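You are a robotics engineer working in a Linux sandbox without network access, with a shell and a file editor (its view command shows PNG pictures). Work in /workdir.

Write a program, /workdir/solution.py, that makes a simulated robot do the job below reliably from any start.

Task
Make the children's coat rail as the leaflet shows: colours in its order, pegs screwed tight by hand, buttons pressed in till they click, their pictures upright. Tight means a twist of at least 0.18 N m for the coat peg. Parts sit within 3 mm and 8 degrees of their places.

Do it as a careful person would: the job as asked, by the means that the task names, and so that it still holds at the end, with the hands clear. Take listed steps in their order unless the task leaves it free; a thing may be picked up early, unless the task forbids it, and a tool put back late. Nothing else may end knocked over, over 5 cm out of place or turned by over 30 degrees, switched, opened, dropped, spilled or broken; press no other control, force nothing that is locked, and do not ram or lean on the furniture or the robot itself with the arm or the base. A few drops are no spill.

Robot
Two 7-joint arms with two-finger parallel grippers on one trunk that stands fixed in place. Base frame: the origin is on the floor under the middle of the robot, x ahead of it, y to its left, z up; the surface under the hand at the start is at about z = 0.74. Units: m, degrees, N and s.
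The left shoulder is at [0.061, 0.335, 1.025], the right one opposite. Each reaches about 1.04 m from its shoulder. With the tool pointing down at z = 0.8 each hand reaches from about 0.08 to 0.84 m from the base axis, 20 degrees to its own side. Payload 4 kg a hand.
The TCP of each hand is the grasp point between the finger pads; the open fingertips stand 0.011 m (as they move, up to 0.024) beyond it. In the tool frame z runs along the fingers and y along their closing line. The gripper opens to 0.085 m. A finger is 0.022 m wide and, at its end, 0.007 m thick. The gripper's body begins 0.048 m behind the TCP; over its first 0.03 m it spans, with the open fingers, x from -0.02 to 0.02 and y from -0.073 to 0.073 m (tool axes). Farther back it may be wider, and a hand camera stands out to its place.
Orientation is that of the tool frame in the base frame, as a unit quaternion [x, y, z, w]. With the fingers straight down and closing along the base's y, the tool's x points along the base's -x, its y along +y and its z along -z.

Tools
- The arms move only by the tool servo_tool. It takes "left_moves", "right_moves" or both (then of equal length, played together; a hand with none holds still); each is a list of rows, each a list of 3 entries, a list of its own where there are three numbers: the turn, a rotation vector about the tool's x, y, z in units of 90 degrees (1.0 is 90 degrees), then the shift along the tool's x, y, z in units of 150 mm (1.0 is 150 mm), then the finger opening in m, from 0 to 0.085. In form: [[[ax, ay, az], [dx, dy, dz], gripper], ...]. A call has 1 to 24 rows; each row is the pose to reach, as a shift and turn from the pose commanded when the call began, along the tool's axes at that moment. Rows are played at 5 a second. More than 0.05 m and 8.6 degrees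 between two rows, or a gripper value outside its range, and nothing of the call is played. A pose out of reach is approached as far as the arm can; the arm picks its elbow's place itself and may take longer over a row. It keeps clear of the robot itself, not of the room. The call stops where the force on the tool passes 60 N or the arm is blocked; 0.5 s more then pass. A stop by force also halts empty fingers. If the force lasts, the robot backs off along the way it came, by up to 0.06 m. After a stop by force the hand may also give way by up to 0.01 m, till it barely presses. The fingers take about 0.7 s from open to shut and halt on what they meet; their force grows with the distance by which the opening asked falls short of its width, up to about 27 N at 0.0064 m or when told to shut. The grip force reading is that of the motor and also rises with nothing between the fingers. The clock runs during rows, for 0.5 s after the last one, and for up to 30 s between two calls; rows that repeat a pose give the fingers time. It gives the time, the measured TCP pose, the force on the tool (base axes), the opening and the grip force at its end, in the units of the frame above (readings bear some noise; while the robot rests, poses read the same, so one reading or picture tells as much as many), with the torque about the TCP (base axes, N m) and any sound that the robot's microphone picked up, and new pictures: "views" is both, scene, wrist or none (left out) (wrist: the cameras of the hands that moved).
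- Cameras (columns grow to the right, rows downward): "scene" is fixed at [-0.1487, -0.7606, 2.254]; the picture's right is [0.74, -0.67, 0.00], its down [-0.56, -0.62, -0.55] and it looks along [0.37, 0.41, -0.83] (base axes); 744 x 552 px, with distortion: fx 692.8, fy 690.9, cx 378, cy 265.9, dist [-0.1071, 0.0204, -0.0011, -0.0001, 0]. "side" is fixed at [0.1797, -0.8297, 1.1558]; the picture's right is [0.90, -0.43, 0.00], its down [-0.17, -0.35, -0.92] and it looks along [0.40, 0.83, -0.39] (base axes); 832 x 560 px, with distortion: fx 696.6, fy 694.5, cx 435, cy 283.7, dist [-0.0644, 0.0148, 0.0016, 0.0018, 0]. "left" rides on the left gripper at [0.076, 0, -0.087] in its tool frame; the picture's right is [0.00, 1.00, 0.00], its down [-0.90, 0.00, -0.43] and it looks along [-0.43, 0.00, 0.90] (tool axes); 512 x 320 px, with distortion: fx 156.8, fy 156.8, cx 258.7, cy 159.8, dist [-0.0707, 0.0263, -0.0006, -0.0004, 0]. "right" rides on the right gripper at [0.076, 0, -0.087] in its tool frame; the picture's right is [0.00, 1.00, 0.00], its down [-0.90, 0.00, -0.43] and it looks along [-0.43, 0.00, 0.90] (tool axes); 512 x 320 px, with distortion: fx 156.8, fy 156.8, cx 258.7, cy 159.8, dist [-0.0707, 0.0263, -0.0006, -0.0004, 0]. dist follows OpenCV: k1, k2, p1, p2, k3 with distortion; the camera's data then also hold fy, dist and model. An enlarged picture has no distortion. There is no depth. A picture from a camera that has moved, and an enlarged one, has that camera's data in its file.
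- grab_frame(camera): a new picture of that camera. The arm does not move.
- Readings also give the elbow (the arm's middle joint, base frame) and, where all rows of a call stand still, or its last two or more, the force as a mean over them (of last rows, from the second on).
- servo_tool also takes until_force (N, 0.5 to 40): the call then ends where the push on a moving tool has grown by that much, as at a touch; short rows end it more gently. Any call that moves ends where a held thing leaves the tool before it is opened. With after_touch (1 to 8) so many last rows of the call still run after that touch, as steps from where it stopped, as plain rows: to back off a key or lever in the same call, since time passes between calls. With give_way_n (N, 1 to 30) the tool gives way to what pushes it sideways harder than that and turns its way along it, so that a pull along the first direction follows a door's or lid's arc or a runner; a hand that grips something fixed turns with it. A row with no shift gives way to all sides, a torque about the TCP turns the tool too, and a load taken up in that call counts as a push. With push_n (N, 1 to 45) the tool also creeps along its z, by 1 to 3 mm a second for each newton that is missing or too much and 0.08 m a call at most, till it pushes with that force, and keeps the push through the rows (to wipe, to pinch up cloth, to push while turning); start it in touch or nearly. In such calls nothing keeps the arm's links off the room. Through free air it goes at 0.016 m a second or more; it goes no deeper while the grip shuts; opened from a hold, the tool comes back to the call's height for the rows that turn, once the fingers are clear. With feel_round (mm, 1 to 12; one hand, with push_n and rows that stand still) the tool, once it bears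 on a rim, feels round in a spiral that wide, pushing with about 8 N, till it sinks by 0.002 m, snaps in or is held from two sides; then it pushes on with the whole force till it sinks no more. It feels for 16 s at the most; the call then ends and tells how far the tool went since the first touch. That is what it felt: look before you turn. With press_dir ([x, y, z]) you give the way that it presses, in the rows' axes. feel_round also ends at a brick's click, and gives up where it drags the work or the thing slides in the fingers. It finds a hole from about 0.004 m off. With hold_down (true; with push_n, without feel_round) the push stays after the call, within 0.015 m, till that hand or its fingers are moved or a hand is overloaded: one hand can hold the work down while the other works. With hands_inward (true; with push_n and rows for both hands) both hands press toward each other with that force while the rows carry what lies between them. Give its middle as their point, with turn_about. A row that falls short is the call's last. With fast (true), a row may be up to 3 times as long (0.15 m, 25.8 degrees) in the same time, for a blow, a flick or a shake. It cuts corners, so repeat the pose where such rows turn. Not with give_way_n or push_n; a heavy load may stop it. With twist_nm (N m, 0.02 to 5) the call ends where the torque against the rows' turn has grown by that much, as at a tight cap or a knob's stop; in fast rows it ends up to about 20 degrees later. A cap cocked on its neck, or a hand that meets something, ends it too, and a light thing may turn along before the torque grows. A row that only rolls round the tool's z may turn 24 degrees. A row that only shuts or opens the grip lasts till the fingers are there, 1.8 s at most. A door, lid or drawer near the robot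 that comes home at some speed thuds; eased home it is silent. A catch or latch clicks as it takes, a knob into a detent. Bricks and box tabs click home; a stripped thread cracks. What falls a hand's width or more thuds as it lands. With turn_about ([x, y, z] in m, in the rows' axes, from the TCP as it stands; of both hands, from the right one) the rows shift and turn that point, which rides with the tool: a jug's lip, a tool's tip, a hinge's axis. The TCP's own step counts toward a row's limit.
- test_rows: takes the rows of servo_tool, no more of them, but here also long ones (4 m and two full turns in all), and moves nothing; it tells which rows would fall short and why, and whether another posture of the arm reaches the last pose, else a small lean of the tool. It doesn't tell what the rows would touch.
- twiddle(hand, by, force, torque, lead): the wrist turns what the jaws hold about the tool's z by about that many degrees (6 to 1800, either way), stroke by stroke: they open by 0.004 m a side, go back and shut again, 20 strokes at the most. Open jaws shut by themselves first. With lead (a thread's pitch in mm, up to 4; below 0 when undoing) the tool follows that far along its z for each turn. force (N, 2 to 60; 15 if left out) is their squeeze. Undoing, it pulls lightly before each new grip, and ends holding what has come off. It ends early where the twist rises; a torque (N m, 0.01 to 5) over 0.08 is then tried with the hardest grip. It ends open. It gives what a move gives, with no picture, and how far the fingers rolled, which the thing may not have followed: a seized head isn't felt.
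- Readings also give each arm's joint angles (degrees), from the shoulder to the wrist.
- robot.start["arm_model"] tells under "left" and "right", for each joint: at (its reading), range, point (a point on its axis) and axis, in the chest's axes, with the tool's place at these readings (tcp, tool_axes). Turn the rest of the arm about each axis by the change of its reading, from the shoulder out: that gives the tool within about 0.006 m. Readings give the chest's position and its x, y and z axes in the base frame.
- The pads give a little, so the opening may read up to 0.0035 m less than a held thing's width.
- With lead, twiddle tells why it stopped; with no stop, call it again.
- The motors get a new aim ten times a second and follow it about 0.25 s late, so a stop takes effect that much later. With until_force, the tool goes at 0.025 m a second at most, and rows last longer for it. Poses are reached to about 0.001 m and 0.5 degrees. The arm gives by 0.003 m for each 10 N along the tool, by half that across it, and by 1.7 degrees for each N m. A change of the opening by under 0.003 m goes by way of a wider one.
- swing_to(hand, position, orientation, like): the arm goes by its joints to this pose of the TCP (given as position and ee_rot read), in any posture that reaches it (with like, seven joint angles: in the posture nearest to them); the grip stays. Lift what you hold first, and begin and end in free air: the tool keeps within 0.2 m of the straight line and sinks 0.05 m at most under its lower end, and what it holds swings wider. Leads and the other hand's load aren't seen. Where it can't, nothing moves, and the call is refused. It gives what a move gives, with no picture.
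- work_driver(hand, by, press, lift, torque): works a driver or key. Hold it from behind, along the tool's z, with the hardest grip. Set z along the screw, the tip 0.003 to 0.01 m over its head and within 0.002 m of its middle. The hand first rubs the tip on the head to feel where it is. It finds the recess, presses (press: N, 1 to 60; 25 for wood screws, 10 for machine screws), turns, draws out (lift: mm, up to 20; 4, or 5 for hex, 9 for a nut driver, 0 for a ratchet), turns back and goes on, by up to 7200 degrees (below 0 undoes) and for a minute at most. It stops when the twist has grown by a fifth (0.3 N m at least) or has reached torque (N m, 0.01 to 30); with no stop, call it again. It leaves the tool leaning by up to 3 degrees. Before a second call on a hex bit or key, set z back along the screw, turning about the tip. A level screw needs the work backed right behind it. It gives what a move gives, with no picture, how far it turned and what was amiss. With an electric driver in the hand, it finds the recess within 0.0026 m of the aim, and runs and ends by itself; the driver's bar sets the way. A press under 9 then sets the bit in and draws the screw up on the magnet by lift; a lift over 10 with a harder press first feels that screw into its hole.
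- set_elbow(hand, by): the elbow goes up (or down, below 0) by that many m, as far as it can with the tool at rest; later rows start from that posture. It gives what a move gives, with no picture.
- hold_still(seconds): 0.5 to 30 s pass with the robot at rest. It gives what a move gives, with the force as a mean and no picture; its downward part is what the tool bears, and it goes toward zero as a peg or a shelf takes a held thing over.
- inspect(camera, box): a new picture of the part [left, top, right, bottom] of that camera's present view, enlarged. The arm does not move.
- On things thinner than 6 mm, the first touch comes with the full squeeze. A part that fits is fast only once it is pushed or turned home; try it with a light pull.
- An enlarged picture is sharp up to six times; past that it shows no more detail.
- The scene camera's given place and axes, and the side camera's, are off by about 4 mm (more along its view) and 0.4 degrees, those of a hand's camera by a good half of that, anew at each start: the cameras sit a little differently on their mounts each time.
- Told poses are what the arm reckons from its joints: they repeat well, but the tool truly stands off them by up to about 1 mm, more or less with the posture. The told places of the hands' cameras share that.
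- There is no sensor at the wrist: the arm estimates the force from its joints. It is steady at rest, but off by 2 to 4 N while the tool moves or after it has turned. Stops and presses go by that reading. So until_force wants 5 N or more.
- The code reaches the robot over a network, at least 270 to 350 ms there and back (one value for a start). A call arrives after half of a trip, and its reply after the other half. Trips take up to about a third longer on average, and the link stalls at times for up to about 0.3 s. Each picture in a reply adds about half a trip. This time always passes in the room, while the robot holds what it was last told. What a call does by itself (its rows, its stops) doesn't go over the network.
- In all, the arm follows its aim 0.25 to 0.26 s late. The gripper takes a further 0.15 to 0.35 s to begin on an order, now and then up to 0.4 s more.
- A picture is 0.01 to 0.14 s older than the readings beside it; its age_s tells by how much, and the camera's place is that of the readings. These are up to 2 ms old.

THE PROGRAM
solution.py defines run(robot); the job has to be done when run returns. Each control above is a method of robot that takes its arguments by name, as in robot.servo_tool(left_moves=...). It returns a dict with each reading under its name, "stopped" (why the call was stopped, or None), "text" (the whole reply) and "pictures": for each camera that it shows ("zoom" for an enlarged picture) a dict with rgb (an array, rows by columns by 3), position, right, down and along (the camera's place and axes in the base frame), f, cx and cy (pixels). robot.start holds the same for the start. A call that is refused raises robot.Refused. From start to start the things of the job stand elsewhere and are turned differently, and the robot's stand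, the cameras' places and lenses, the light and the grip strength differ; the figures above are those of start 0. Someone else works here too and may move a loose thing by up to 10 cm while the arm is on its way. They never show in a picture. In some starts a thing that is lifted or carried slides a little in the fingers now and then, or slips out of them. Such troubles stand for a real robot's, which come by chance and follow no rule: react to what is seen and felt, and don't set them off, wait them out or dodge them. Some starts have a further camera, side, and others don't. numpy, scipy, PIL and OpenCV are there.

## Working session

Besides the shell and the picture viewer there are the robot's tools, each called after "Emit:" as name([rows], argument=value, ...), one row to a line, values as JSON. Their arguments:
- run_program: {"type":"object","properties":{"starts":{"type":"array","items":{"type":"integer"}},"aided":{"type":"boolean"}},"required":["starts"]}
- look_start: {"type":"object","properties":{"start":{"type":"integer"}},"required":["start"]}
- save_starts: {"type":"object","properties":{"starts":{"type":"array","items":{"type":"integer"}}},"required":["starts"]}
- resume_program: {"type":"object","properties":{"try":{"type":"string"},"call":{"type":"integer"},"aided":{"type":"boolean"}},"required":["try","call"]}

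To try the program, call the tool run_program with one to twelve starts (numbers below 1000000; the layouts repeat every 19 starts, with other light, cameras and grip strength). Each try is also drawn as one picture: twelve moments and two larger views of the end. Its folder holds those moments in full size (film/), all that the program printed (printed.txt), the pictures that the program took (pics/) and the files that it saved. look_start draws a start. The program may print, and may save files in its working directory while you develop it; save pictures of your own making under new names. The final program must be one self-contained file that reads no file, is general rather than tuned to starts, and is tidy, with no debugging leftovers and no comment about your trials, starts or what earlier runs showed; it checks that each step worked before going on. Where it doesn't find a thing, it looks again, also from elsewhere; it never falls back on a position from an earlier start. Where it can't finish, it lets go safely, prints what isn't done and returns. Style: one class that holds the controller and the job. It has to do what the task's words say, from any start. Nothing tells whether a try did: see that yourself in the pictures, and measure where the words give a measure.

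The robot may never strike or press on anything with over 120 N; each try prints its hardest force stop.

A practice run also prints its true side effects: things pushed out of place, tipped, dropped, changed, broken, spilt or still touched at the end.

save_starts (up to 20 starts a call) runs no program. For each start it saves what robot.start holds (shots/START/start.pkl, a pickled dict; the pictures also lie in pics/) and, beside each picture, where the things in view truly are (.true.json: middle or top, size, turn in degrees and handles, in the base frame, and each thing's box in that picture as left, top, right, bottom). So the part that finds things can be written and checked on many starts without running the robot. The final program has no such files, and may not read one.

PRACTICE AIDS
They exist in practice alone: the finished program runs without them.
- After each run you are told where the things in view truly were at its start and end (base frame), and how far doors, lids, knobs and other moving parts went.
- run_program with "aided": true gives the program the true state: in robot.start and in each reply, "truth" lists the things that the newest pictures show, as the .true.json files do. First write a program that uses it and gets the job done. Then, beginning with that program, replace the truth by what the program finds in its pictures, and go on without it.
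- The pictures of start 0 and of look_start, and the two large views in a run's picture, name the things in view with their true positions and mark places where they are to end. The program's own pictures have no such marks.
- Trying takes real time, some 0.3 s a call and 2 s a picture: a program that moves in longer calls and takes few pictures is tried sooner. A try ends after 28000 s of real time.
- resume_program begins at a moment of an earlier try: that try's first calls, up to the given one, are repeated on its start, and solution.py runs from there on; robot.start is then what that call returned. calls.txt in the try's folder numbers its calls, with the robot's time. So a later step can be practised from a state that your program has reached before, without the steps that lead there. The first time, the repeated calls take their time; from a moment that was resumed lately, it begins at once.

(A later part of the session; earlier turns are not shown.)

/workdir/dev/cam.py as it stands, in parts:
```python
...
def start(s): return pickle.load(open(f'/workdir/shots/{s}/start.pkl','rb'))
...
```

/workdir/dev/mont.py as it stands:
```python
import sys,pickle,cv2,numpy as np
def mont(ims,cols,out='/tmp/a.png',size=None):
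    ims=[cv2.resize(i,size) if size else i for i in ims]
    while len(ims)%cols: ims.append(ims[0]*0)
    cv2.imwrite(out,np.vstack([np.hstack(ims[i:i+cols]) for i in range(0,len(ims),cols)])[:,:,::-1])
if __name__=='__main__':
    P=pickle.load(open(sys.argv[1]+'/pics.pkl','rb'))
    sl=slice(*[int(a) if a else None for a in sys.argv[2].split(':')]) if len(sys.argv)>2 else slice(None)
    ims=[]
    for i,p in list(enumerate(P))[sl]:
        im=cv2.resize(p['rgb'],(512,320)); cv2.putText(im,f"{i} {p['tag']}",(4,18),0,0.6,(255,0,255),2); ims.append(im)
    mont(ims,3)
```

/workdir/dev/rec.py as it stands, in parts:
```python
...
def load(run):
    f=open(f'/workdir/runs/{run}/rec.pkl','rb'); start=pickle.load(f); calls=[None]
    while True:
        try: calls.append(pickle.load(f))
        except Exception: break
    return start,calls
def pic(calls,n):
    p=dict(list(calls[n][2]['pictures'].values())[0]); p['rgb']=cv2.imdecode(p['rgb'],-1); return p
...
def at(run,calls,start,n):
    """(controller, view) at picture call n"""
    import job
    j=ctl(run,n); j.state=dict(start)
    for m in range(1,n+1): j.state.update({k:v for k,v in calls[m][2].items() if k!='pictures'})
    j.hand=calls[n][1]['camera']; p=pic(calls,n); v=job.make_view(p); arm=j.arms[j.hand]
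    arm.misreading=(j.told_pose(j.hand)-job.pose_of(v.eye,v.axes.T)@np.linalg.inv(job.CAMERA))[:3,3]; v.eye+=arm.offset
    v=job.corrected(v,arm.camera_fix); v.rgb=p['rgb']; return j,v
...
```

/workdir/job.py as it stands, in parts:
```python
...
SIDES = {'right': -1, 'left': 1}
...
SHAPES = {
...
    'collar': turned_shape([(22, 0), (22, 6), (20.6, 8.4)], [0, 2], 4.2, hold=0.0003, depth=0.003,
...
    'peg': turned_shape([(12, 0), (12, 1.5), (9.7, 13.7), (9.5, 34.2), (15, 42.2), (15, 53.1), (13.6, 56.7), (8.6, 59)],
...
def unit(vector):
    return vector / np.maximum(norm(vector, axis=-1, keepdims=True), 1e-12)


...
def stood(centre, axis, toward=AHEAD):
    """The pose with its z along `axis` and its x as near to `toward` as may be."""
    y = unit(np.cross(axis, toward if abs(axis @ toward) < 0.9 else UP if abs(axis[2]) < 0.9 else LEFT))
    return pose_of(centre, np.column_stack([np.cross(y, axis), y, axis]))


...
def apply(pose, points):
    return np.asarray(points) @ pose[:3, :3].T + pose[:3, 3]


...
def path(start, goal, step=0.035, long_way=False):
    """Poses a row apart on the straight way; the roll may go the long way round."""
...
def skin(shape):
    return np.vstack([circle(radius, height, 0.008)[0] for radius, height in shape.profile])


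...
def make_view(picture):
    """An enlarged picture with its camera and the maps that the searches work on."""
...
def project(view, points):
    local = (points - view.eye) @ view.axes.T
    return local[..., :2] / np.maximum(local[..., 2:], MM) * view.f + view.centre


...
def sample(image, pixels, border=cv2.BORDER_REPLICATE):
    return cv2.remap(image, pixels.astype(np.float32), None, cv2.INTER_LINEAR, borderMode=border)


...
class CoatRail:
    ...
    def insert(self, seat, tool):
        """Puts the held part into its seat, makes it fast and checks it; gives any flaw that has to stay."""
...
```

```bash
cd /workdir && cat > /tmp/v.py <<'E'
import sys; sys.path.insert(0,'dev')
from rec import *
import glob
def stats(rgb):
    sm=cv2.GaussianBlur(rgb.astype(np.float32),(0,0),.7)/255; h,s,v=cv2.split(cv2.cvtColor(sm,cv2.COLOR_RGB2HSV))
    m=cv2.erode(np.uint8((v<.45)&(v>.08)&(s<.42)&(h>180)&(h<320)),np.ones((15,15),np.uint8))>0
    if m.mean()<.15: return None
    return np.median(h[m]),np.percentile(s[m],97),np.percentile((s*v)[m],97),np.percentile(v[m],97)
for run in '011_start0 011_start4 011_start9 011_start16 013_start2 013_start7 009_start5 007_start6'.split():
    try: s,c=load(run)
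    except Exception as e: continue
    for cam in ('left','right'):
        r=[stats(pic(c,n)['rgb']) for n in range(1,len(c),2) if c[n][0]=='inspect' and c[n][1]['camera']==cam]; r=np.array([x for x in r if x])
        if len(r): print(run,cam,len(r),'hue',np.median(r[:,0]).round(),'max',r[:,1:].max(0).round(3),'med',np.median(r[:,1:],0).round(3))
for f in sorted(glob.glob('shots/*/start.pkl')):
    s=pickle.load(open(f,'rb')); print(f.split('/')[1],[np.round(stats(s['pictures'][c]['rgb']) or 0,2).tolist() for c in('left','right')])
E
python3 /tmp/v.py
```

```text
011_start0 left 33 hue 271.0 max [0.099 0.02  0.324] med [0.076 0.016 0.239]
011_start0 right 47 hue 251.0 max [0.106 0.03  0.349] med [0.095 0.024 0.292]
011_start4 left 16 hue 263.0 max [0.37  0.148 0.409] med [0.127 0.023 0.22 ]
011_start4 right 41 hue 270.0 max [0.136 0.029 0.294] med [0.114 0.023 0.237]
011_start9 left 19 hue 225.0 max [0.17  0.038 0.323] med [0.146 0.03  0.241]
011_start9 right 29 hue 257.0 max [0.088 0.018 0.298] med [0.076 0.016 0.244]
013_start2 left 5 hue 273.0 max [0.073 0.013 0.236] med [0.061 0.012 0.216]
013_start2 right 17 hue 274.0 max [0.081 0.02  0.316] med [0.073 0.018 0.282]
013_start7 left 25 hue 221.0 max [0.267 0.055 0.404] med [0.212 0.041 0.231]
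013_start7 right 24 hue 222.0 max [0.208 0.052 0.345] med [0.189 0.043 0.254]
009_start5 right 4 hue 268.0 max [0.113 0.027 0.291] med [0.108 0.025 0.258]
0 [0, 0]
1 [0, 0]
10 [0, 0]
11 [0, 0]
12 [0, 0]
13 [0, 0]
14 [0, 0]
15 [0, 0]
16 [0, 0]
17 [0, 0]
18 [0, 0]
2 [0, 0]
3 [0, 0]
4 [0, 0]
5 [0, 0]
6 [0, 0]
7 [0, 0]
8 [0, 0]
9 [0, 0]
```

```bash
cd /workdir && cat > dev/t_wb.py <<'E'
import sys,re,collections; sys.path.insert(0,'dev')
from rec import *; from job import *; import job
REF=np.array([1,.735,.46])
for run in sys.argv[1:]:
    s,c=load(run); best=None; out=collections.defaultdict(list); wood={}
    for cam in SIDES:
        n=[n for n in range(5,len(c)) if c[n][0]=='inspect' and c[n][1]['camera']==cam][0]
        rgb=pic(c,n)['rgb']; v=make_view(pic(c,n)); m=np.median(rgb[v.wood>0],0); wood[cam]=m/m[0]
    for l in open(f'runs/{run}/log.txt'):
        w=l.split()
        if len(w)>5 and w[2]=='fit':
            m=re.findall(r'<\[([^\]]*)\] z\[([^\]]*)\]',l)[0]; f=(float(w[4]),w[5],stood(np.array(m[0].split(),float)/1000,unit(np.array(m[1].split(),float))),int(w[0]))
            if not best or best[3]!=f[3] or f[0]>best[0]: best=f
        elif len(w)>5 and w[2]=='examine' and best and best[0]>.66 and 'RAISED' not in l and w[5] in('None','yellow'):
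            j,v=at(run,c,s,best[3]); px=project(v,apply(best[2],.85*skin(SHAPES[best[1]]))); col=sample(cv2.GaussianBlur(v.rgb.astype(np.float32),(0,0),.7),px[None])/255
            out[j.hand,w[5]].append([np.median(cv2.cvtColor(np.float32(col*g),cv2.COLOR_RGB2HSV)[0,:,0]) for g in (1,REF/wood[j.hand])])
    for cam in SIDES: print(run,cam,wood[cam].round(3),*[f'{k} raw {np.min(out[cam,k],0)[0]:.0f}-{np.max(out[cam,k],0)[0]:.0f} wb {np.min(out[cam,k],0)[1]:.0f}-{np.max(out[cam,k],0)[1]:.0f} |' for k in('None','yellow') if out[cam,k]])
E
python3 dev/t_wb.py 011_start{0,4,9,16} 013_start{2,7}; python3 - <<'E'
import pickle,glob,numpy as np,cv2
for n in range(19):
    s=pickle.load(open(f'shots/{n}/start.pkl','rb')); o=[]
    for c in('left','right'):
        rgb=s['pictures'][c]['rgb'][60:190,130:390]; h,sa,v=cv2.split(cv2.cvtColor(np.float32(rgb/255),cv2.COLOR_RGB2HSV)); m=(h>12)&(h<45)&(sa>.28)
        o.append((np.median(h[m]).round(1),np.median(sa[m]).round(2)))
    print(n,np.array(o).ravel().round(2),end=' ; ')
E
```

```text
011_start0 right [1.    0.793 0.563] None raw 31-32 wb 29-30 | yellow raw 45-46 wb 41-42 |
011_start0 left [1.    0.773 0.52 ] None raw 31-33 wb 30-31 | yellow raw 44-45 wb 42-43 |
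011_start4 right [1.    0.761 0.535] None raw 29-30 wb 29-31 | yellow raw 44-44 wb 42-43 |
011_start4 left [1.    0.756 0.52 ] None raw 28-31 wb 28-32 | yellow raw 45-45 wb 44-44 |
011_start9 right [1.    0.781 0.535] None raw 30-31 wb 29-30 | yellow raw 46-46 wb 43-43 |
011_start9 left [1.    0.81  0.558] None raw 32-32 wb 29-29 | yellow raw 47-47 wb 42-42 |
011_start16 right [1.    0.742 0.484] None raw 28-30 wb 28-30 | yellow raw 42-42 wb 42-42 |
011_start16 left [1.    0.76  0.506] None raw 29-31 wb 29-31 | yellow raw 44-45 wb 42-43 |
013_start2 right [1.    0.774 0.523] None raw 31-32 wb 30-30 | yellow raw 45-45 wb 42-43 |
013_start2 left [1.    0.764 0.5  ] None raw 30-33 wb 29-32 | yellow raw 45-46 wb 43-44 |
013_start7 right [1.    0.823 0.585] None raw 32-34 wb 29-30 | yellow raw 48-49 wb 42-43 |
013_start7 left [1.    0.827 0.579] None raw 33-36 wb 29-31 | yellow raw 49-49 wb 42-43 |
0 [31.7   0.47 31.8   0.46] ; 1 [30.4   0.52 31.8   0.47] ; 2 [31.6   0.48 31.4   0.5 ] ; 3 [33.2   0.5  29.7   0.55] ; 4 [30.    0.48 30.    0.5 ] ; 5 [30.9   0.52 30.6   0.49] ; 6 [28.6   0.52 28.5   0.54] ; 7 [35.    0.44 34.5   0.44] ; 8 [30.    0.46 30.8   0.45] ; 9 [33.7   0.44 32.1   0.49] ; 10 [30.4   0.42 30.4   0.47] ; 11 [34.1   0.41 31.8   0.46] ; 12 [31.1   0.55 32.    0.54] ; 13 [30.    0.54 30.7   0.51] ; 14 [29.3   0.51 31.1   0.53] ; 15 [31.7   0.51 30.3   0.53] ; 16 [30.6   0.5  29.4   0.54] ; 17 [31.3   0.48 32.8   0.47] ; 18 [28.1   0.6  30.9   0.54] ; 
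```

```bash
cd /workdir; ls; ls dev runs; wc job.py
```

```text
dev
job.py
pics
runs
shots
solution.py
start0
tools_truth.py
dev:
__pycache__
ba.py
cam.py
fitik.py
job_v1.py
job_v2.py
job_v2b.py
kin.py
lg.sh
lib.py
make.py
mock.py
mont.py
plan_view.py
prof.py
prof2.py
rec.py
replay.py
scen1.py
t_col.py
t_exam.py
t_grip.py
t_prof.py
t_prof2.py
t_wb.py
trailer.py
vis.py

runs:
002_start0
003_start0
004_start0
005_start0
006_start0
006_start1
006_start10
006_start16
006_start2
007_start6
008_start0
009_start0
009_start5
010_start0
010_start4
010_start9
011_start0
011_start16
011_start4
011_start9
012_start2
012_start7
012_start9
013_start2
013_start7
013_start9
 1413  8680 72328 job.py
```

```bash
cd /workdir; sed -n 1,480p job.py
```

```text
"""Builds the children's coat rail: the buttons, then the collars, then the pegs.

Everything is found with the hands' cameras, by fitting the parts' known shapes to the edges in
enlarged pictures. A part that lies tilted, or out of reach of the hand that can fit it, is first
set down on a free spot and taken anew. Poses are 4 x 4 matrices in the base frame; a part's z is
its axis, and a button's x points to the top of its picture.
"""
from itertools import product
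from types import SimpleNamespace as Record

import cv2
import numpy as np
from numpy.linalg import inv, norm
from scipy.optimize import least_squares
from scipy.spatial.transform import Rotation

MM = 0.001
AHEAD, LEFT, UP = np.eye(3)
LEVEL = np.array([1.0, 1.0, 0.0])
DOWN = np.diag([-1.0, 1.0, -1.0])
SIDES = {'right': -1, 'left': 1}

# Heights of the surfaces; each arm is zeroed to them by a touch on the board.
TABLE = 0.74
MAT = TABLE + 0.010
BOARD = MAT + 0.016
CRUISE = MAT + 0.070            # what travels stays above a standing peg
HEADROOM = TABLE + 0.57         # the shelf overhangs the space behind the board
BOARD_HALF = (0.056, 0.225)
SLOTS = 0.088 * np.arange(2, -3, -1)        # along the board, from left to right
SOCKET_ROW, STUD_ROW = 0.0285, -0.024       # across the board
LEAFLET_LEAN = 33

# The arm
WRIST, REACH = 0.31, 0.712      # from the TCP to the wrist; from the shoulder to the wrist at most
JOINT_LIMITS = np.radians([[-170, -120, -170, 22, -170, 10, -168], [170, 120, 170, 141, 170, 113, 168]])
REST, REST_JOINTS = np.array([0.32, 0.39, TABLE + 0.24]), [0, 20, 0, 115, 0, 45, 135]
CAMERA = np.array([[0, -0.9027, -0.4303, 0.0757],       # a hand's camera in the tool frame
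                   [1, 0, 0, 0], [0, -0.4303, 0.9027, -0.0874], [0, 0, 0, 1]])
GAP = 0.014                     # the open fingers stand this much wider than the part
LOOK, POISE = 0.11, 0.03        # distances from a grasp at which the part is looked at
STEEPEST = 70                   # the greatest lean of the tool
TIGHT, STILL_TIGHT, THREAD = 0.25, 0.2, 1.25

# Boxes of the hand camera's picture that the fingers leave free
HALVES = ([0, 20, 272, 190], [240, 20, 512, 190])
MIDDLE = [122, 20, 394, 190]
HUES = {'red': (345, 371), 'yellow': (39, 62), 'green': (85, 165), 'blue': (195, 242), 'purple': (250, 305)}
# The buttons' pictures, upright, as polygons in mm; all but the boat as their right half
HALF_PICTURES = [
    [(0, -10.3), (8.7, 0), (9.7, 2.5), (9.2, 5.6), (7, 7.9), (4.3, 8.5), (1.8, 7.7), (0, 6)],
    [(0, 9.4), (4, 8.6), (7.2, 6.3), (9.3, 3), (10, -0.5), (2.5, -0.5), (2.5, -10), (0, -10)],
    [(0, 11.9), (6.6, 1.8), (3, 1.8), (9, -6.6), (1.9, -6.6), (1.9, -11.3), (0, -11.3)],
    [(0, 11.3), (10.8, 0.6), (7.2, 0.6), (7.2, -9.6), (2, -9.6), (2, -2.4), (0, -2.4)]]
BOAT = [[(-10, -4), (10, -4), (6, -9.6), (-6, -9.6)], [(0.6, -2.5), (8.4, -2.5), (0.6, 11.4)],
        [(-0.6, -2.5), (-7.2, -2.5), (-0.6, 7.2)]]
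PICTURES = [[half, [(-x, y) for x, y in half]] for half in HALF_PICTURES] + [BOAT]


def turned_shape(profile, rings, hole=0, **more):
    """A solid of revolution from (radius, height) pairs in mm; `rings` are its sharp rims."""
    profile = np.array(profile, float) * MM
    half = profile[-1, 1] / 2
    return Record(profile=profile - [0, half], rings=rings, hole=hole * MM, half=half,
                  radius=profile[:, 0].max(), **more)


# hold: the height of the grasp above the part's middle; depth: how far the fingertips pass it;
# base: the height of the fitted part's foot; entry: the way from its first touch to there;
# proud: how much of that way may be left before it is pressed or screwed home.
SHAPES = {
    'button': turned_shape([(15, 0), (16, 1), (16, 17), (15, 18)], [0, 1, 2, 3], hold=0.005, depth=0.004,
                           row=SOCKET_ROW, base=BOARD - 0.006, entry=0.006, proud=0.0035),
    'collar': turned_shape([(22, 0), (22, 6), (20.6, 8.4)], [0, 2], 4.2, hold=0.0003, depth=0.003,
                           row=STUD_ROW, base=BOARD, entry=0.015, proud=0.002),
    'peg': turned_shape([(12, 0), (12, 1.5), (9.7, 13.7), (9.5, 34.2), (15, 42.2), (15, 53.1), (13.6, 56.7), (8.6, 59)],
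                        [0, 6], hold=0.018, depth=0.006,
                        row=STUD_ROW, base=BOARD + 0.008, entry=0.007, proud=0.008),
    'dowel': turned_shape([(3.2, 0), (3.2, 10)], [1]),
    'stud': turned_shape([(3.9, 0), (3.9, 6), (3.1, 7)], [2]),
    'socket': turned_shape([(16.8, 0), (16.8, 0.01)], [1])}
STEPS = ('button', 'collar', 'peg')


# ---------------------------------------------------------------- geometry

def unit(vector):
    return vector / np.maximum(norm(vector, axis=-1, keepdims=True), 1e-12)


def angle(a, b):
    return np.degrees(np.arccos(np.clip(a @ b, -1, 1)))


def wrap(degrees):
    return (degrees + 180) % 360 - 180


def bearing(vector):
    return np.degrees(np.arctan2(vector[1], vector[0]))


def turn(axis, degrees):
    return cv2.Rodrigues(np.radians(degrees) * np.asarray(axis, float))[0]


def rotvec(rotation):
    return Rotation.from_matrix(rotation).as_rotvec()


def swing(a, b):
    """The least rotation that takes the direction a to b."""
    return turn(unit(np.cross(a, b)), angle(a, b))


def pose_of(position, rotation=np.eye(3)):
    pose = np.eye(4)
    pose[:3, :3], pose[:3, 3] = rotation, position
    return pose


def stood(centre, axis, toward=AHEAD):
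    """The pose with its z along `axis` and its x as near to `toward` as may be."""
    y = unit(np.cross(axis, toward if abs(axis @ toward) < 0.9 else UP if abs(axis[2]) < 0.9 else LEFT))
    return pose_of(centre, np.column_stack([np.cross(y, axis), y, axis]))


def pointing_down(position, yaw, lean=0):
    """A tool pose; at yaw 0 its camera is on the robot's side, and `lean` points the fingers ahead."""
    return pose_of(position, turn(LEFT, -lean) @ turn(UP, yaw) @ DOWN)


def yaw_of(tool):
    return bearing(swing(tool[:3, 2], -UP) @ -tool[:3, 0])


def shifted(pose, by):
    return pose_of(pose[:3, 3] + by, pose[:3, :3])


def backed(tool, by):
    return shifted(tool, -by * tool[:3, 2])


def apply(pose, points):
    return np.asarray(points) @ pose[:3, :3].T + pose[:3, 3]


def apart(a, b):
    """The distance and the angle between two poses."""
    return norm(a[:3, 3] - b[:3, 3]), np.degrees(norm(rotvec(a[:3, :3].T @ b[:3, :3])))


def tilted_axes(tilts, count):
    return [turn(UP, 360 * i / count) @ turn(LEFT, tilt) @ UP for tilt in tilts for i in range(count)]


def path(start, goal, step=0.035, long_way=False):
    """Poses a row apart on the straight way; the roll may go the long way round."""
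    yaw = yaw_of(start)
    roll = wrap(yaw_of(goal) - yaw)
    roll -= 360 * np.sign(roll) * long_way
    count = max(norm(goal[:3, 3] - start[:3, 3]) / step, (abs(roll) + angle(start[:3, 2], goal[:3, 2])) / 7.3)
    poses = []
    for t in np.linspace(0, 1, int(count) + 2)[1:]:
        blend = (1 - t) * start + t * goal
        poses.append(pose_of(blend[:3, 3], swing(-UP, unit(blend[:3, 2])) @ turn(UP, yaw + t * roll) @ DOWN))
    return poses


def circle(radius, height, step):
    """Points and tangents of a circle about z."""
    phi = np.linspace(0, 2 * np.pi, max(16, int(2 * np.pi * radius / step)), endpoint=False)
    cos, sin = np.cos(phi), np.sin(phi)
    return np.c_[radius * cos, radius * sin, height + 0 * phi], np.c_[-sin, cos, 0 * phi]


def skin(shape):
    return np.vstack([circle(radius, height, 0.008)[0] for radius, height in shape.profile])


def rest_height(shape, axis):
    """How high the middle of a shape with this axis stands over its lowest point."""
    return (shape.profile @ [np.hypot(*axis[:2]), -axis[2]]).max()


# ---------------------------------------------------------------- the room that things take

def fingertip(width):
    """How far the fingertips stand beyond the TCP at this opening."""
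    return np.sqrt(0.0571 ** 2 - (width / 2 - 0.0049) ** 2) - 0.0325


def hull(width):
    """Points that fill the fingers, the gripper's body and its camera, in the tool frame."""
    tip, y = fingertip(width), width / 2
    boxes = [(0.008, (-0.011, 0.011), (y, y + 0.007), (tip, tip)),
             (0.009, (-0.012, 0.012), (y, y + 0.013), (tip - 0.033, tip - 0.007)),
             (0.012, (-0.018, 0.018), (y, y + 0.033), (tip - 0.052, tip - 0.042)),
             (0.024, (-0.02, 0.02), (0.01, 0.07), (-0.09, -0.05)),
             (0.024, (-0.053, 0.04), (0.012, 0.036), (-0.13, -0.085)),
             (0.024, (0.063, 0.098), (0.008, 0.024), (-0.125, -0.084)),
             (0.04, (-0.038, 0.078), (0.015, 0.046), (-0.18, -0.14))]
    half = np.array([point for step, *spans in boxes for point in product(
        *(np.linspace(low, high, int(np.ceil((high - low) / step)) + 1) for low, high in spans))])
    return np.vstack([half, half * [1, -1, 1]])


def block(frame, xs, ys, zs):
    """An obstacle: the box between these bounds in `frame`."""
    low, high = np.transpose([xs, ys, zs])
    return Record(pose=frame @ pose_of((low + high) / 2), half=(high - low) / 2, round=False)


def drum(pose, shape, margin=0.003):
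    """An obstacle: the cylinder round a shape."""
    return Record(pose=pose, half=np.array([shape.radius, shape.radius, shape.half]) + margin, round=True)


def clearance(points, obstacles):
    """The least distance from the points to the obstacles, up to 0.1 m; below zero inside one."""
    least, middle = 0.1, points.mean(0)
    spread = norm(points - middle, axis=1).max()
    for thing in obstacles:
        if norm(thing.pose[:3, 3] - middle) - norm(thing.half) - spread < least:
            local = (points - thing.pose[:3, 3]) @ thing.pose[:3, :3]
            if thing.round:
                local[:, :2] = np.hypot(local[:, :1], local[:, 1:2]) * [1, 0]
            over = np.abs(local) - thing.half
            least = min(least, (norm(np.maximum(over, 0), axis=1) + np.minimum(over.max(1), 0)).min())
    return least


def arm_state(arm, joints):
    """The tool's pose, the Jacobian and the joints' places at these joint angles."""
    moved, points, axes = np.eye(4), [], []
    for point, axis, change in zip(arm.points, arm.axes, np.degrees(joints) - arm.at):
        points.append(apply(moved, point))
        axes.append(moved[:3, :3] @ axis)
        rotation = turn(axis, change)
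        moved = moved @ pose_of(point - rotation @ point, rotation)
    tool, points, axes = moved @ arm.tool, np.array(points), np.array(axes)
    return tool, np.vstack([np.cross(axes, tool[:3, 3] - points).T, axes.T]), points


def rehearse(arm, joints, poses, room):
    """The joint angles after these poses; None if a joint nears its stop or a link the room."""
    low, high = np.minimum(JOINT_LIMITS[0], joints - 0.05), np.maximum(JOINT_LIMITS[1], joints + 0.05)
    links = []
    for goal in poses:
        for _ in range(2):
            tool, jacobian, points = arm_state(arm, joints)
            error = np.r_[goal[:3, 3] - tool[:3, 3], cv2.Rodrigues(goal[:3, :3] @ tool[:3, :3].T)[0].ravel()]
            joints = joints + jacobian.T @ np.linalg.solve(jacobian @ jacobian.T + 1e-6 * np.eye(6), error)
        if (joints < low).any() or (joints > high).any() or norm(error) > 0.03:
            return None
        links += [np.linspace(points[3], points[5], 5), np.linspace(points[5], apply(tool, -0.12 * UP), 3)]
    return joints if clearance(np.vstack(links), room) > 0.06 else None


# ---------------------------------------------------------------- pictures

def make_view(picture):
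    """An enlarged picture with its camera and the maps that the searches work on."""
    rgb = picture['rgb']
    view = Record(eye=np.array(picture['position'], float), f=picture['f'],
                  axes=np.array([picture['right'], picture['down'], picture['along']], float),
                  centre=np.array([picture['cx'], picture['cy']]), size=np.array(rgb.shape[1::-1]))
    smooth = cv2.GaussianBlur(rgb.astype(np.float32), (0, 0), 0.7)
    view.tone = np.log(smooth + 14) @ np.float32([[0.25, 1, 0.45], [0.35, -1, 0.45], [0.1, 0, -0.9]])
    hue, saturation, value = cv2.split(cv2.cvtColor(smooth / 255, cv2.COLOR_RGB2HSV))
    view.wood = np.uint8((hue > 12) & (hue < 45) & (saturation > 0.28))
    view.bare = np.uint8(saturation < 0.28)
    view.colours = {colour: np.uint8(((hue - low) % 360 < high - low) & (value > 0.1)
                                     & (saturation > (0.45 if colour == 'yellow' else 0.24)))
                    for colour, (low, high) in HUES.items()}
    # Edge directions, as doubled angles, at about a millimetre a pixel
    view.coarse = min(1.0, norm(cast(view, view.size / 2, MAT) - view.eye) / (view.f * MM))
    small = cv2.resize(view.tone, None, fx=view.coarse, fy=view.coarse, interpolation=cv2.INTER_AREA)
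    dx, dy = cv2.Sobel(small, cv2.CV_32F, 1, 0) / 4, cv2.Sobel(small, cv2.CV_32F, 0, 1) / 4
    xx, yy, xy = (dx * dx).sum(2), (dy * dy).sum(2), (dx * dy).sum(2)
    view.grain = cv2.GaussianBlur(np.dstack([xx - yy, 2 * xy]) / (xx + yy + 0.06 ** 2)[..., None], (0, 0), 0.8)
    return view


def corrected(view, fix):
    """The view with its camera shifted by fix[:3] and turned by fix[3:], in the camera's axes."""
    return Record(**{**vars(view), 'eye': view.eye + fix[:3] @ view.axes,
                     'axes': cv2.Rodrigues(fix[3:])[0] @ view.axes})


def project(view, points):
    local = (points - view.eye) @ view.axes.T
    return local[..., :2] / np.maximum(local[..., 2:], MM) * view.f + view.centre


def cast(view, pixel, height):
    """The point at this height that a pixel shows."""
    ray = np.r_[(pixel - view.centre) / view.f, 1] @ view.axes
    return view.eye + ray * (height - view.eye[2]) / min(ray[2], -0.1)


def inside(view, pixels, margin=2):
    return ((pixels > margin) & (pixels < view.size - 1 - margin)).all(-1)


def sample(image, pixels, border=cv2.BORDER_REPLICATE):
    return cv2.remap(image, pixels.astype(np.float32), None, cv2.INTER_LINEAR, borderMode=border)


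def across(view, points, tangents):
    """The picture's directions across a curve."""
    along = unit(project(view, points + 1e-4 * tangents) - project(view, points))
    return along[:, ::-1] * [-1, 1]


def outline(shape, pose, eye, step=0.0015):
    """Points and tangents of the edges of a shape that are seen from `eye`."""
    eye, profile = apply(inv(pose), eye), shape.profile
    out, phi = np.hypot(*eye[:2]), np.arctan2(eye[1], eye[0])
    # The radius that each band of the profile has when it is drawn out to the height of the eye
    flare = profile[:-1, 0] + np.diff(profile[:, 0]) * (eye[2] - profile[:-1, 1]) / np.diff(profile[:, 1])
    curves = [circle(shape.hole, np.sign(eye[2]) * shape.half, step)] if shape.hole else []
    for i, (radius, height) in enumerate(profile):
        points, tangents = circle(radius, height, step)
        if i in shape.rings:
            curves.append((points, tangents))
        elif 0 < i < len(flare):
            facing = points[:, :2] @ eye[:2] / radius
            rim = (facing > flare[i - 1]) != (facing > flare[i])
            curves.append((points[rim], tangents[rim]))
        if i < len(flare) and abs(flare[i]) < out and profile[i + 1, 1] - height > 0.002:
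            for side in phi + np.arccos(flare[i] / out) * np.array([1, -1]):
                low, high = profile[i:i + 2] @ [[np.cos(side), np.sin(side), 0], [0, 0, 1]]
                points = np.linspace(low, high, int(norm(high - low) / step) + 3)[1:-1]
                curves.append((points, 0 * points + unit(high - low)))
    points, tangents = map(np.vstack, zip(*curves))
    sight = points[:, None] + unit(eye - points)[:, None] * np.geomspace(0.0004, 0.07, 22)[:, None]
    wall = np.interp(sight[..., 2], profile[:, 1], profile[:, 0], left=0, right=0)
    seen = (np.hypot(sight[..., 0], sight[..., 1]) > wall - 0.00005).all(1)
    return apply(pose, points[seen]), tangents[seen] @ pose[:3, :3].T


def sweep(view, points, tangents, reach, step):
    """The best score, with its level shift, of laying a curve along the picture's edges."""
    steps = np.arange(-reach, reach + step / 2, step)
    shifts = np.dstack([*np.meshgrid(steps, steps), np.zeros((len(steps),) * 2)]).reshape(-1, 3)
    local = np.float32((points - view.eye) @ view.axes.T) + np.float32(shifts @ view.axes.T)[:, None]
    pixels = local[..., :2] / local[..., 2:] * np.float32(view.f * view.coarse)
    grain = sample(view.grain, pixels + np.float32((view.centre + 0.5) * view.coarse - 0.5), cv2.BORDER_CONSTANT)
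    x, y = across(view, points, tangents).T
    scores = grain.reshape(len(shifts), -1) @ np.float32(np.c_[x * x - y * y, 2 * x * y]).ravel()
    return scores.max() / len(points), shifts[scores.argmax()]


def slide(view, shape, pose, reach, step=0.0012):
    score, shift = sweep(view, *outline(shape, pose, view.eye, 0.003), reach, step)
    return score, shifted(pose, shift)


def nearest_edges(view, pixels, normals, reach):
    """The offset of the nearest edge along each normal, in pixels, and how clear it is (0 to 1)."""
    steps = np.arange(-np.ceil(reach) - 2, np.ceil(reach) + 2.5)
    lines = pixels[:, None] + steps[:, None] * normals[:, None]
    sideways = normals[:, None, ::-1] * [1, -1]
    tone = sum(sample(view.tone, lines + k * sideways) for k in range(-2, 3)) / 5
    slope, steps = norm(tone[:, 2:] - tone[:, :-2], axis=2), steps[2:-2]
    before, here, after = slope[:, :-2], slope[:, 1:-1], slope[:, 2:]
    merit = ((here >= before) & (here > after)) * np.minimum(here, 0.25 + 0.1 * here) * np.exp(-(steps / reach) ** 2)
    best = np.arange(len(pixels)), merit.argmax(1)
    a, b, c = before[best], here[best], after[best]
    offsets = steps[best[1]] + np.clip(0.5 * (a - c) / np.minimum(a - 2 * b + c, -1e-6), -0.5, 0.5)
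    return offsets, np.clip((b - 0.015) / 0.06, 0, 1) * (merit[best] > 0) * inside(view, pixels)


def fit(view, shape, pose, rise=0.005, tilt=(0.4, 0.4), reaches=(3, 2, 1.3, 0.8, 0.6, 0.5)):
    """Draws a shape's outline onto the picture's edges; `rise` and `tilt` say how far its height
    and its tilts about x and y are in doubt. Gives the share of the outline that lies on an edge, and the pose."""
    first, prior = pose, 1 / np.array([0.01, 0.01, rise, *tilt]) ** 2
    for reach in MM * np.array(reaches):
        points, tangents = outline(shape, pose, view.eye)
        pixels, normals = project(view, points), across(view, points, tangents)
        scale = view.f / ((pose[:3, 3] - view.eye) @ view.axes[2])
        offsets, clear = nearest_edges(view, pixels, normals, max(reach * scale, 1.5))
        motions = [*np.eye(3), *(np.cross(pose[:3, k], points - pose[:3, 3]) for k in (0, 1))]
        jacobian = np.array([((project(view, points + 1e-5 * motion) - pixels) * normals).sum(1)
                             for motion in motions]) / 1e-5 / scale
        pull = np.r_[first[:3, 3] - pose[:3, 3], np.cross(pose[:3, 2], first[:3, 2]) @ pose[:3, :2]]
        change = np.zeros(5)
        for _ in range(4):
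            weights = clear / (1 + ((offsets / scale - change @ jacobian) / (0.35 * reach)) ** 2) / (0.4 * MM) ** 2
            change = np.linalg.solve((jacobian * weights) @ jacobian.T + np.diag(prior),
                                     (jacobian * weights) @ offsets / scale + prior * pull)
        pose = pose_of(pose[:3, 3] + change[:3], pose[:3, :3] @ cv2.Rodrigues(np.r_[change[3:], 0])[0])
    return (clear * np.exp(-(offsets / max(0.4 * MM * scale, 1)) ** 2)).mean(), pose


def fit_level(view, shape, pose, rise=1e-6):
    """A fit that keeps the axis, and unless told otherwise the height."""
    return fit(view, shape, pose, rise, (1e-6, 1e-6), (1.5, 1, 0.7, 0.5, 0.5))


def best_fits(view, guesses, reach, **doubts):
    """The fits that come of the likeliest of some (kind, pose) guesses, and of the first
    just as it stands; the best first."""
    slid = sorted(((*slide(view, SHAPES[kind], pose, reach), kind) for kind, pose in guesses), key=lambda s: -s[0])
    fits = [(*fit(view, SHAPES[kind], pose, **doubts), kind) for _, pose, kind in slid[:10]]
    fits += [(*fit(view, SHAPES[kind], pose, reaches=(1, 0.7, 0.5, 0.5), **doubts), kind) for kind, pose in guesses[:1]]
    return sorted((Record(score=score, pose=pose, kind=kind) for score, pose, kind in fits), key=lambda f: -f.score)


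def lies_flat(pose):
    return abs(pose[2, 2]) > np.cos(np.radians(7))


def read_face(view, pose):
    """A button's pose, set right by the face that the camera sees: its picture, or its blank back."""
    facing = np.sign((view.eye - pose[:3, 3]) @ pose[:3, 2])
    face = stood(pose[:3, 3], facing * pose[:3, 2], pose[:3, 0])
    radii, phi = np.arange(1, 14.1, 0.5)[:, None], np.radians(np.arange(360))
    top, left = radii * np.cos(phi), radii * np.sin(phi)
    disc = np.dstack([top * MM, left * MM, 0 * top + SHAPES['button'].half])
    tone = sample(view.tone, project(view, apply(face, disc)))

    def spectrum(rings):
        rings = (rings - rings.mean(1, keepdims=True)) * np.sqrt(radii)
        return np.fft.rfft(rings / (norm(rings) + 1e-9))

    ink = norm(tone - np.median(tone[-3:], axis=(0, 1)), axis=2)
    matches = []
    for polygons in PICTURES:
        drawing = np.zeros((300, 300), np.float32)
        for polygon in polygons:
            cv2.fillPoly(drawing, [np.int32(np.round(np.array(polygon) * 10 + 150))], 1)
        drawn = sample(cv2.GaussianBlur(drawing, (0, 0), 3), np.dstack([-left, top]) * 10 + 150)
        matches.append(np.fft.irfft((spectrum(ink) * spectrum(drawn).conj()).sum(0)))
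    match = np.max(matches, axis=0)
    if match.max() > 0.5:
        return face @ pose_of(0, turn(UP, match.argmax()))
    return face @ pose_of(0, turn(AHEAD, 180))


def patches(view, mask, height, least, most):
    """The middles, at this height, of the mask's patches with an area in a range (mm²)."""
    mask = cv2.morphologyEx(mask, cv2.MORPH_OPEN, np.ones((3, 3), np.uint8))
    for contour in cv2.findContours(mask, cv2.RETR_LIST, cv2.CHAIN_APPROX_SIMPLE)[0]:
        moments = cv2.moments(cv2.convexHull(contour))
        if moments['m00'] > 8 and cv2.contourArea(contour, True) < 0:
            point = cast(view, np.array([moments['m10'], moments['m01']]) / moments['m00'], height)
            if least < moments['m00'] * ((point - view.eye) @ view.axes[2] / view.f / MM) ** 2 < most:
                yield point


class CoatRail:
    """Drives the two arms and builds the rail. A step that goes wrong raises RuntimeError."""

    def __init__(self, robot):
        self.robot = robot
        self.state = dict(robot.start)
        self.arms = {hand: self.make_arm(hand) for hand in SIDES}
        self.hand = 'right'         # the one at work; the other rests
        self.held = None            # the part in it
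        self.heard = ''
        self.board = pose_of([0.55, 0, 0])      # the board's middle, on the floor; a guess until it is seen
        self.layout = None          # mat, table and leaflet, measured in the board's frame
        self.order = None           # the colours from left to right
        self.parts = []
        self.fitted = set()         # (kind, slot)
        self.flaws = []             # what is amiss with parts that cannot be taken out again
        self.failed_grasps = []

    # ------------------------------------------------------------ the job

    def build(self):
        try:
            self.get_ready()
            for kind in STEPS:
                for slot in [*range(len(SLOTS))] * 2:
                    self.persist(kind, slot)
                if any((kind, slot) not in self.fitted for slot in range(len(SLOTS))):
```

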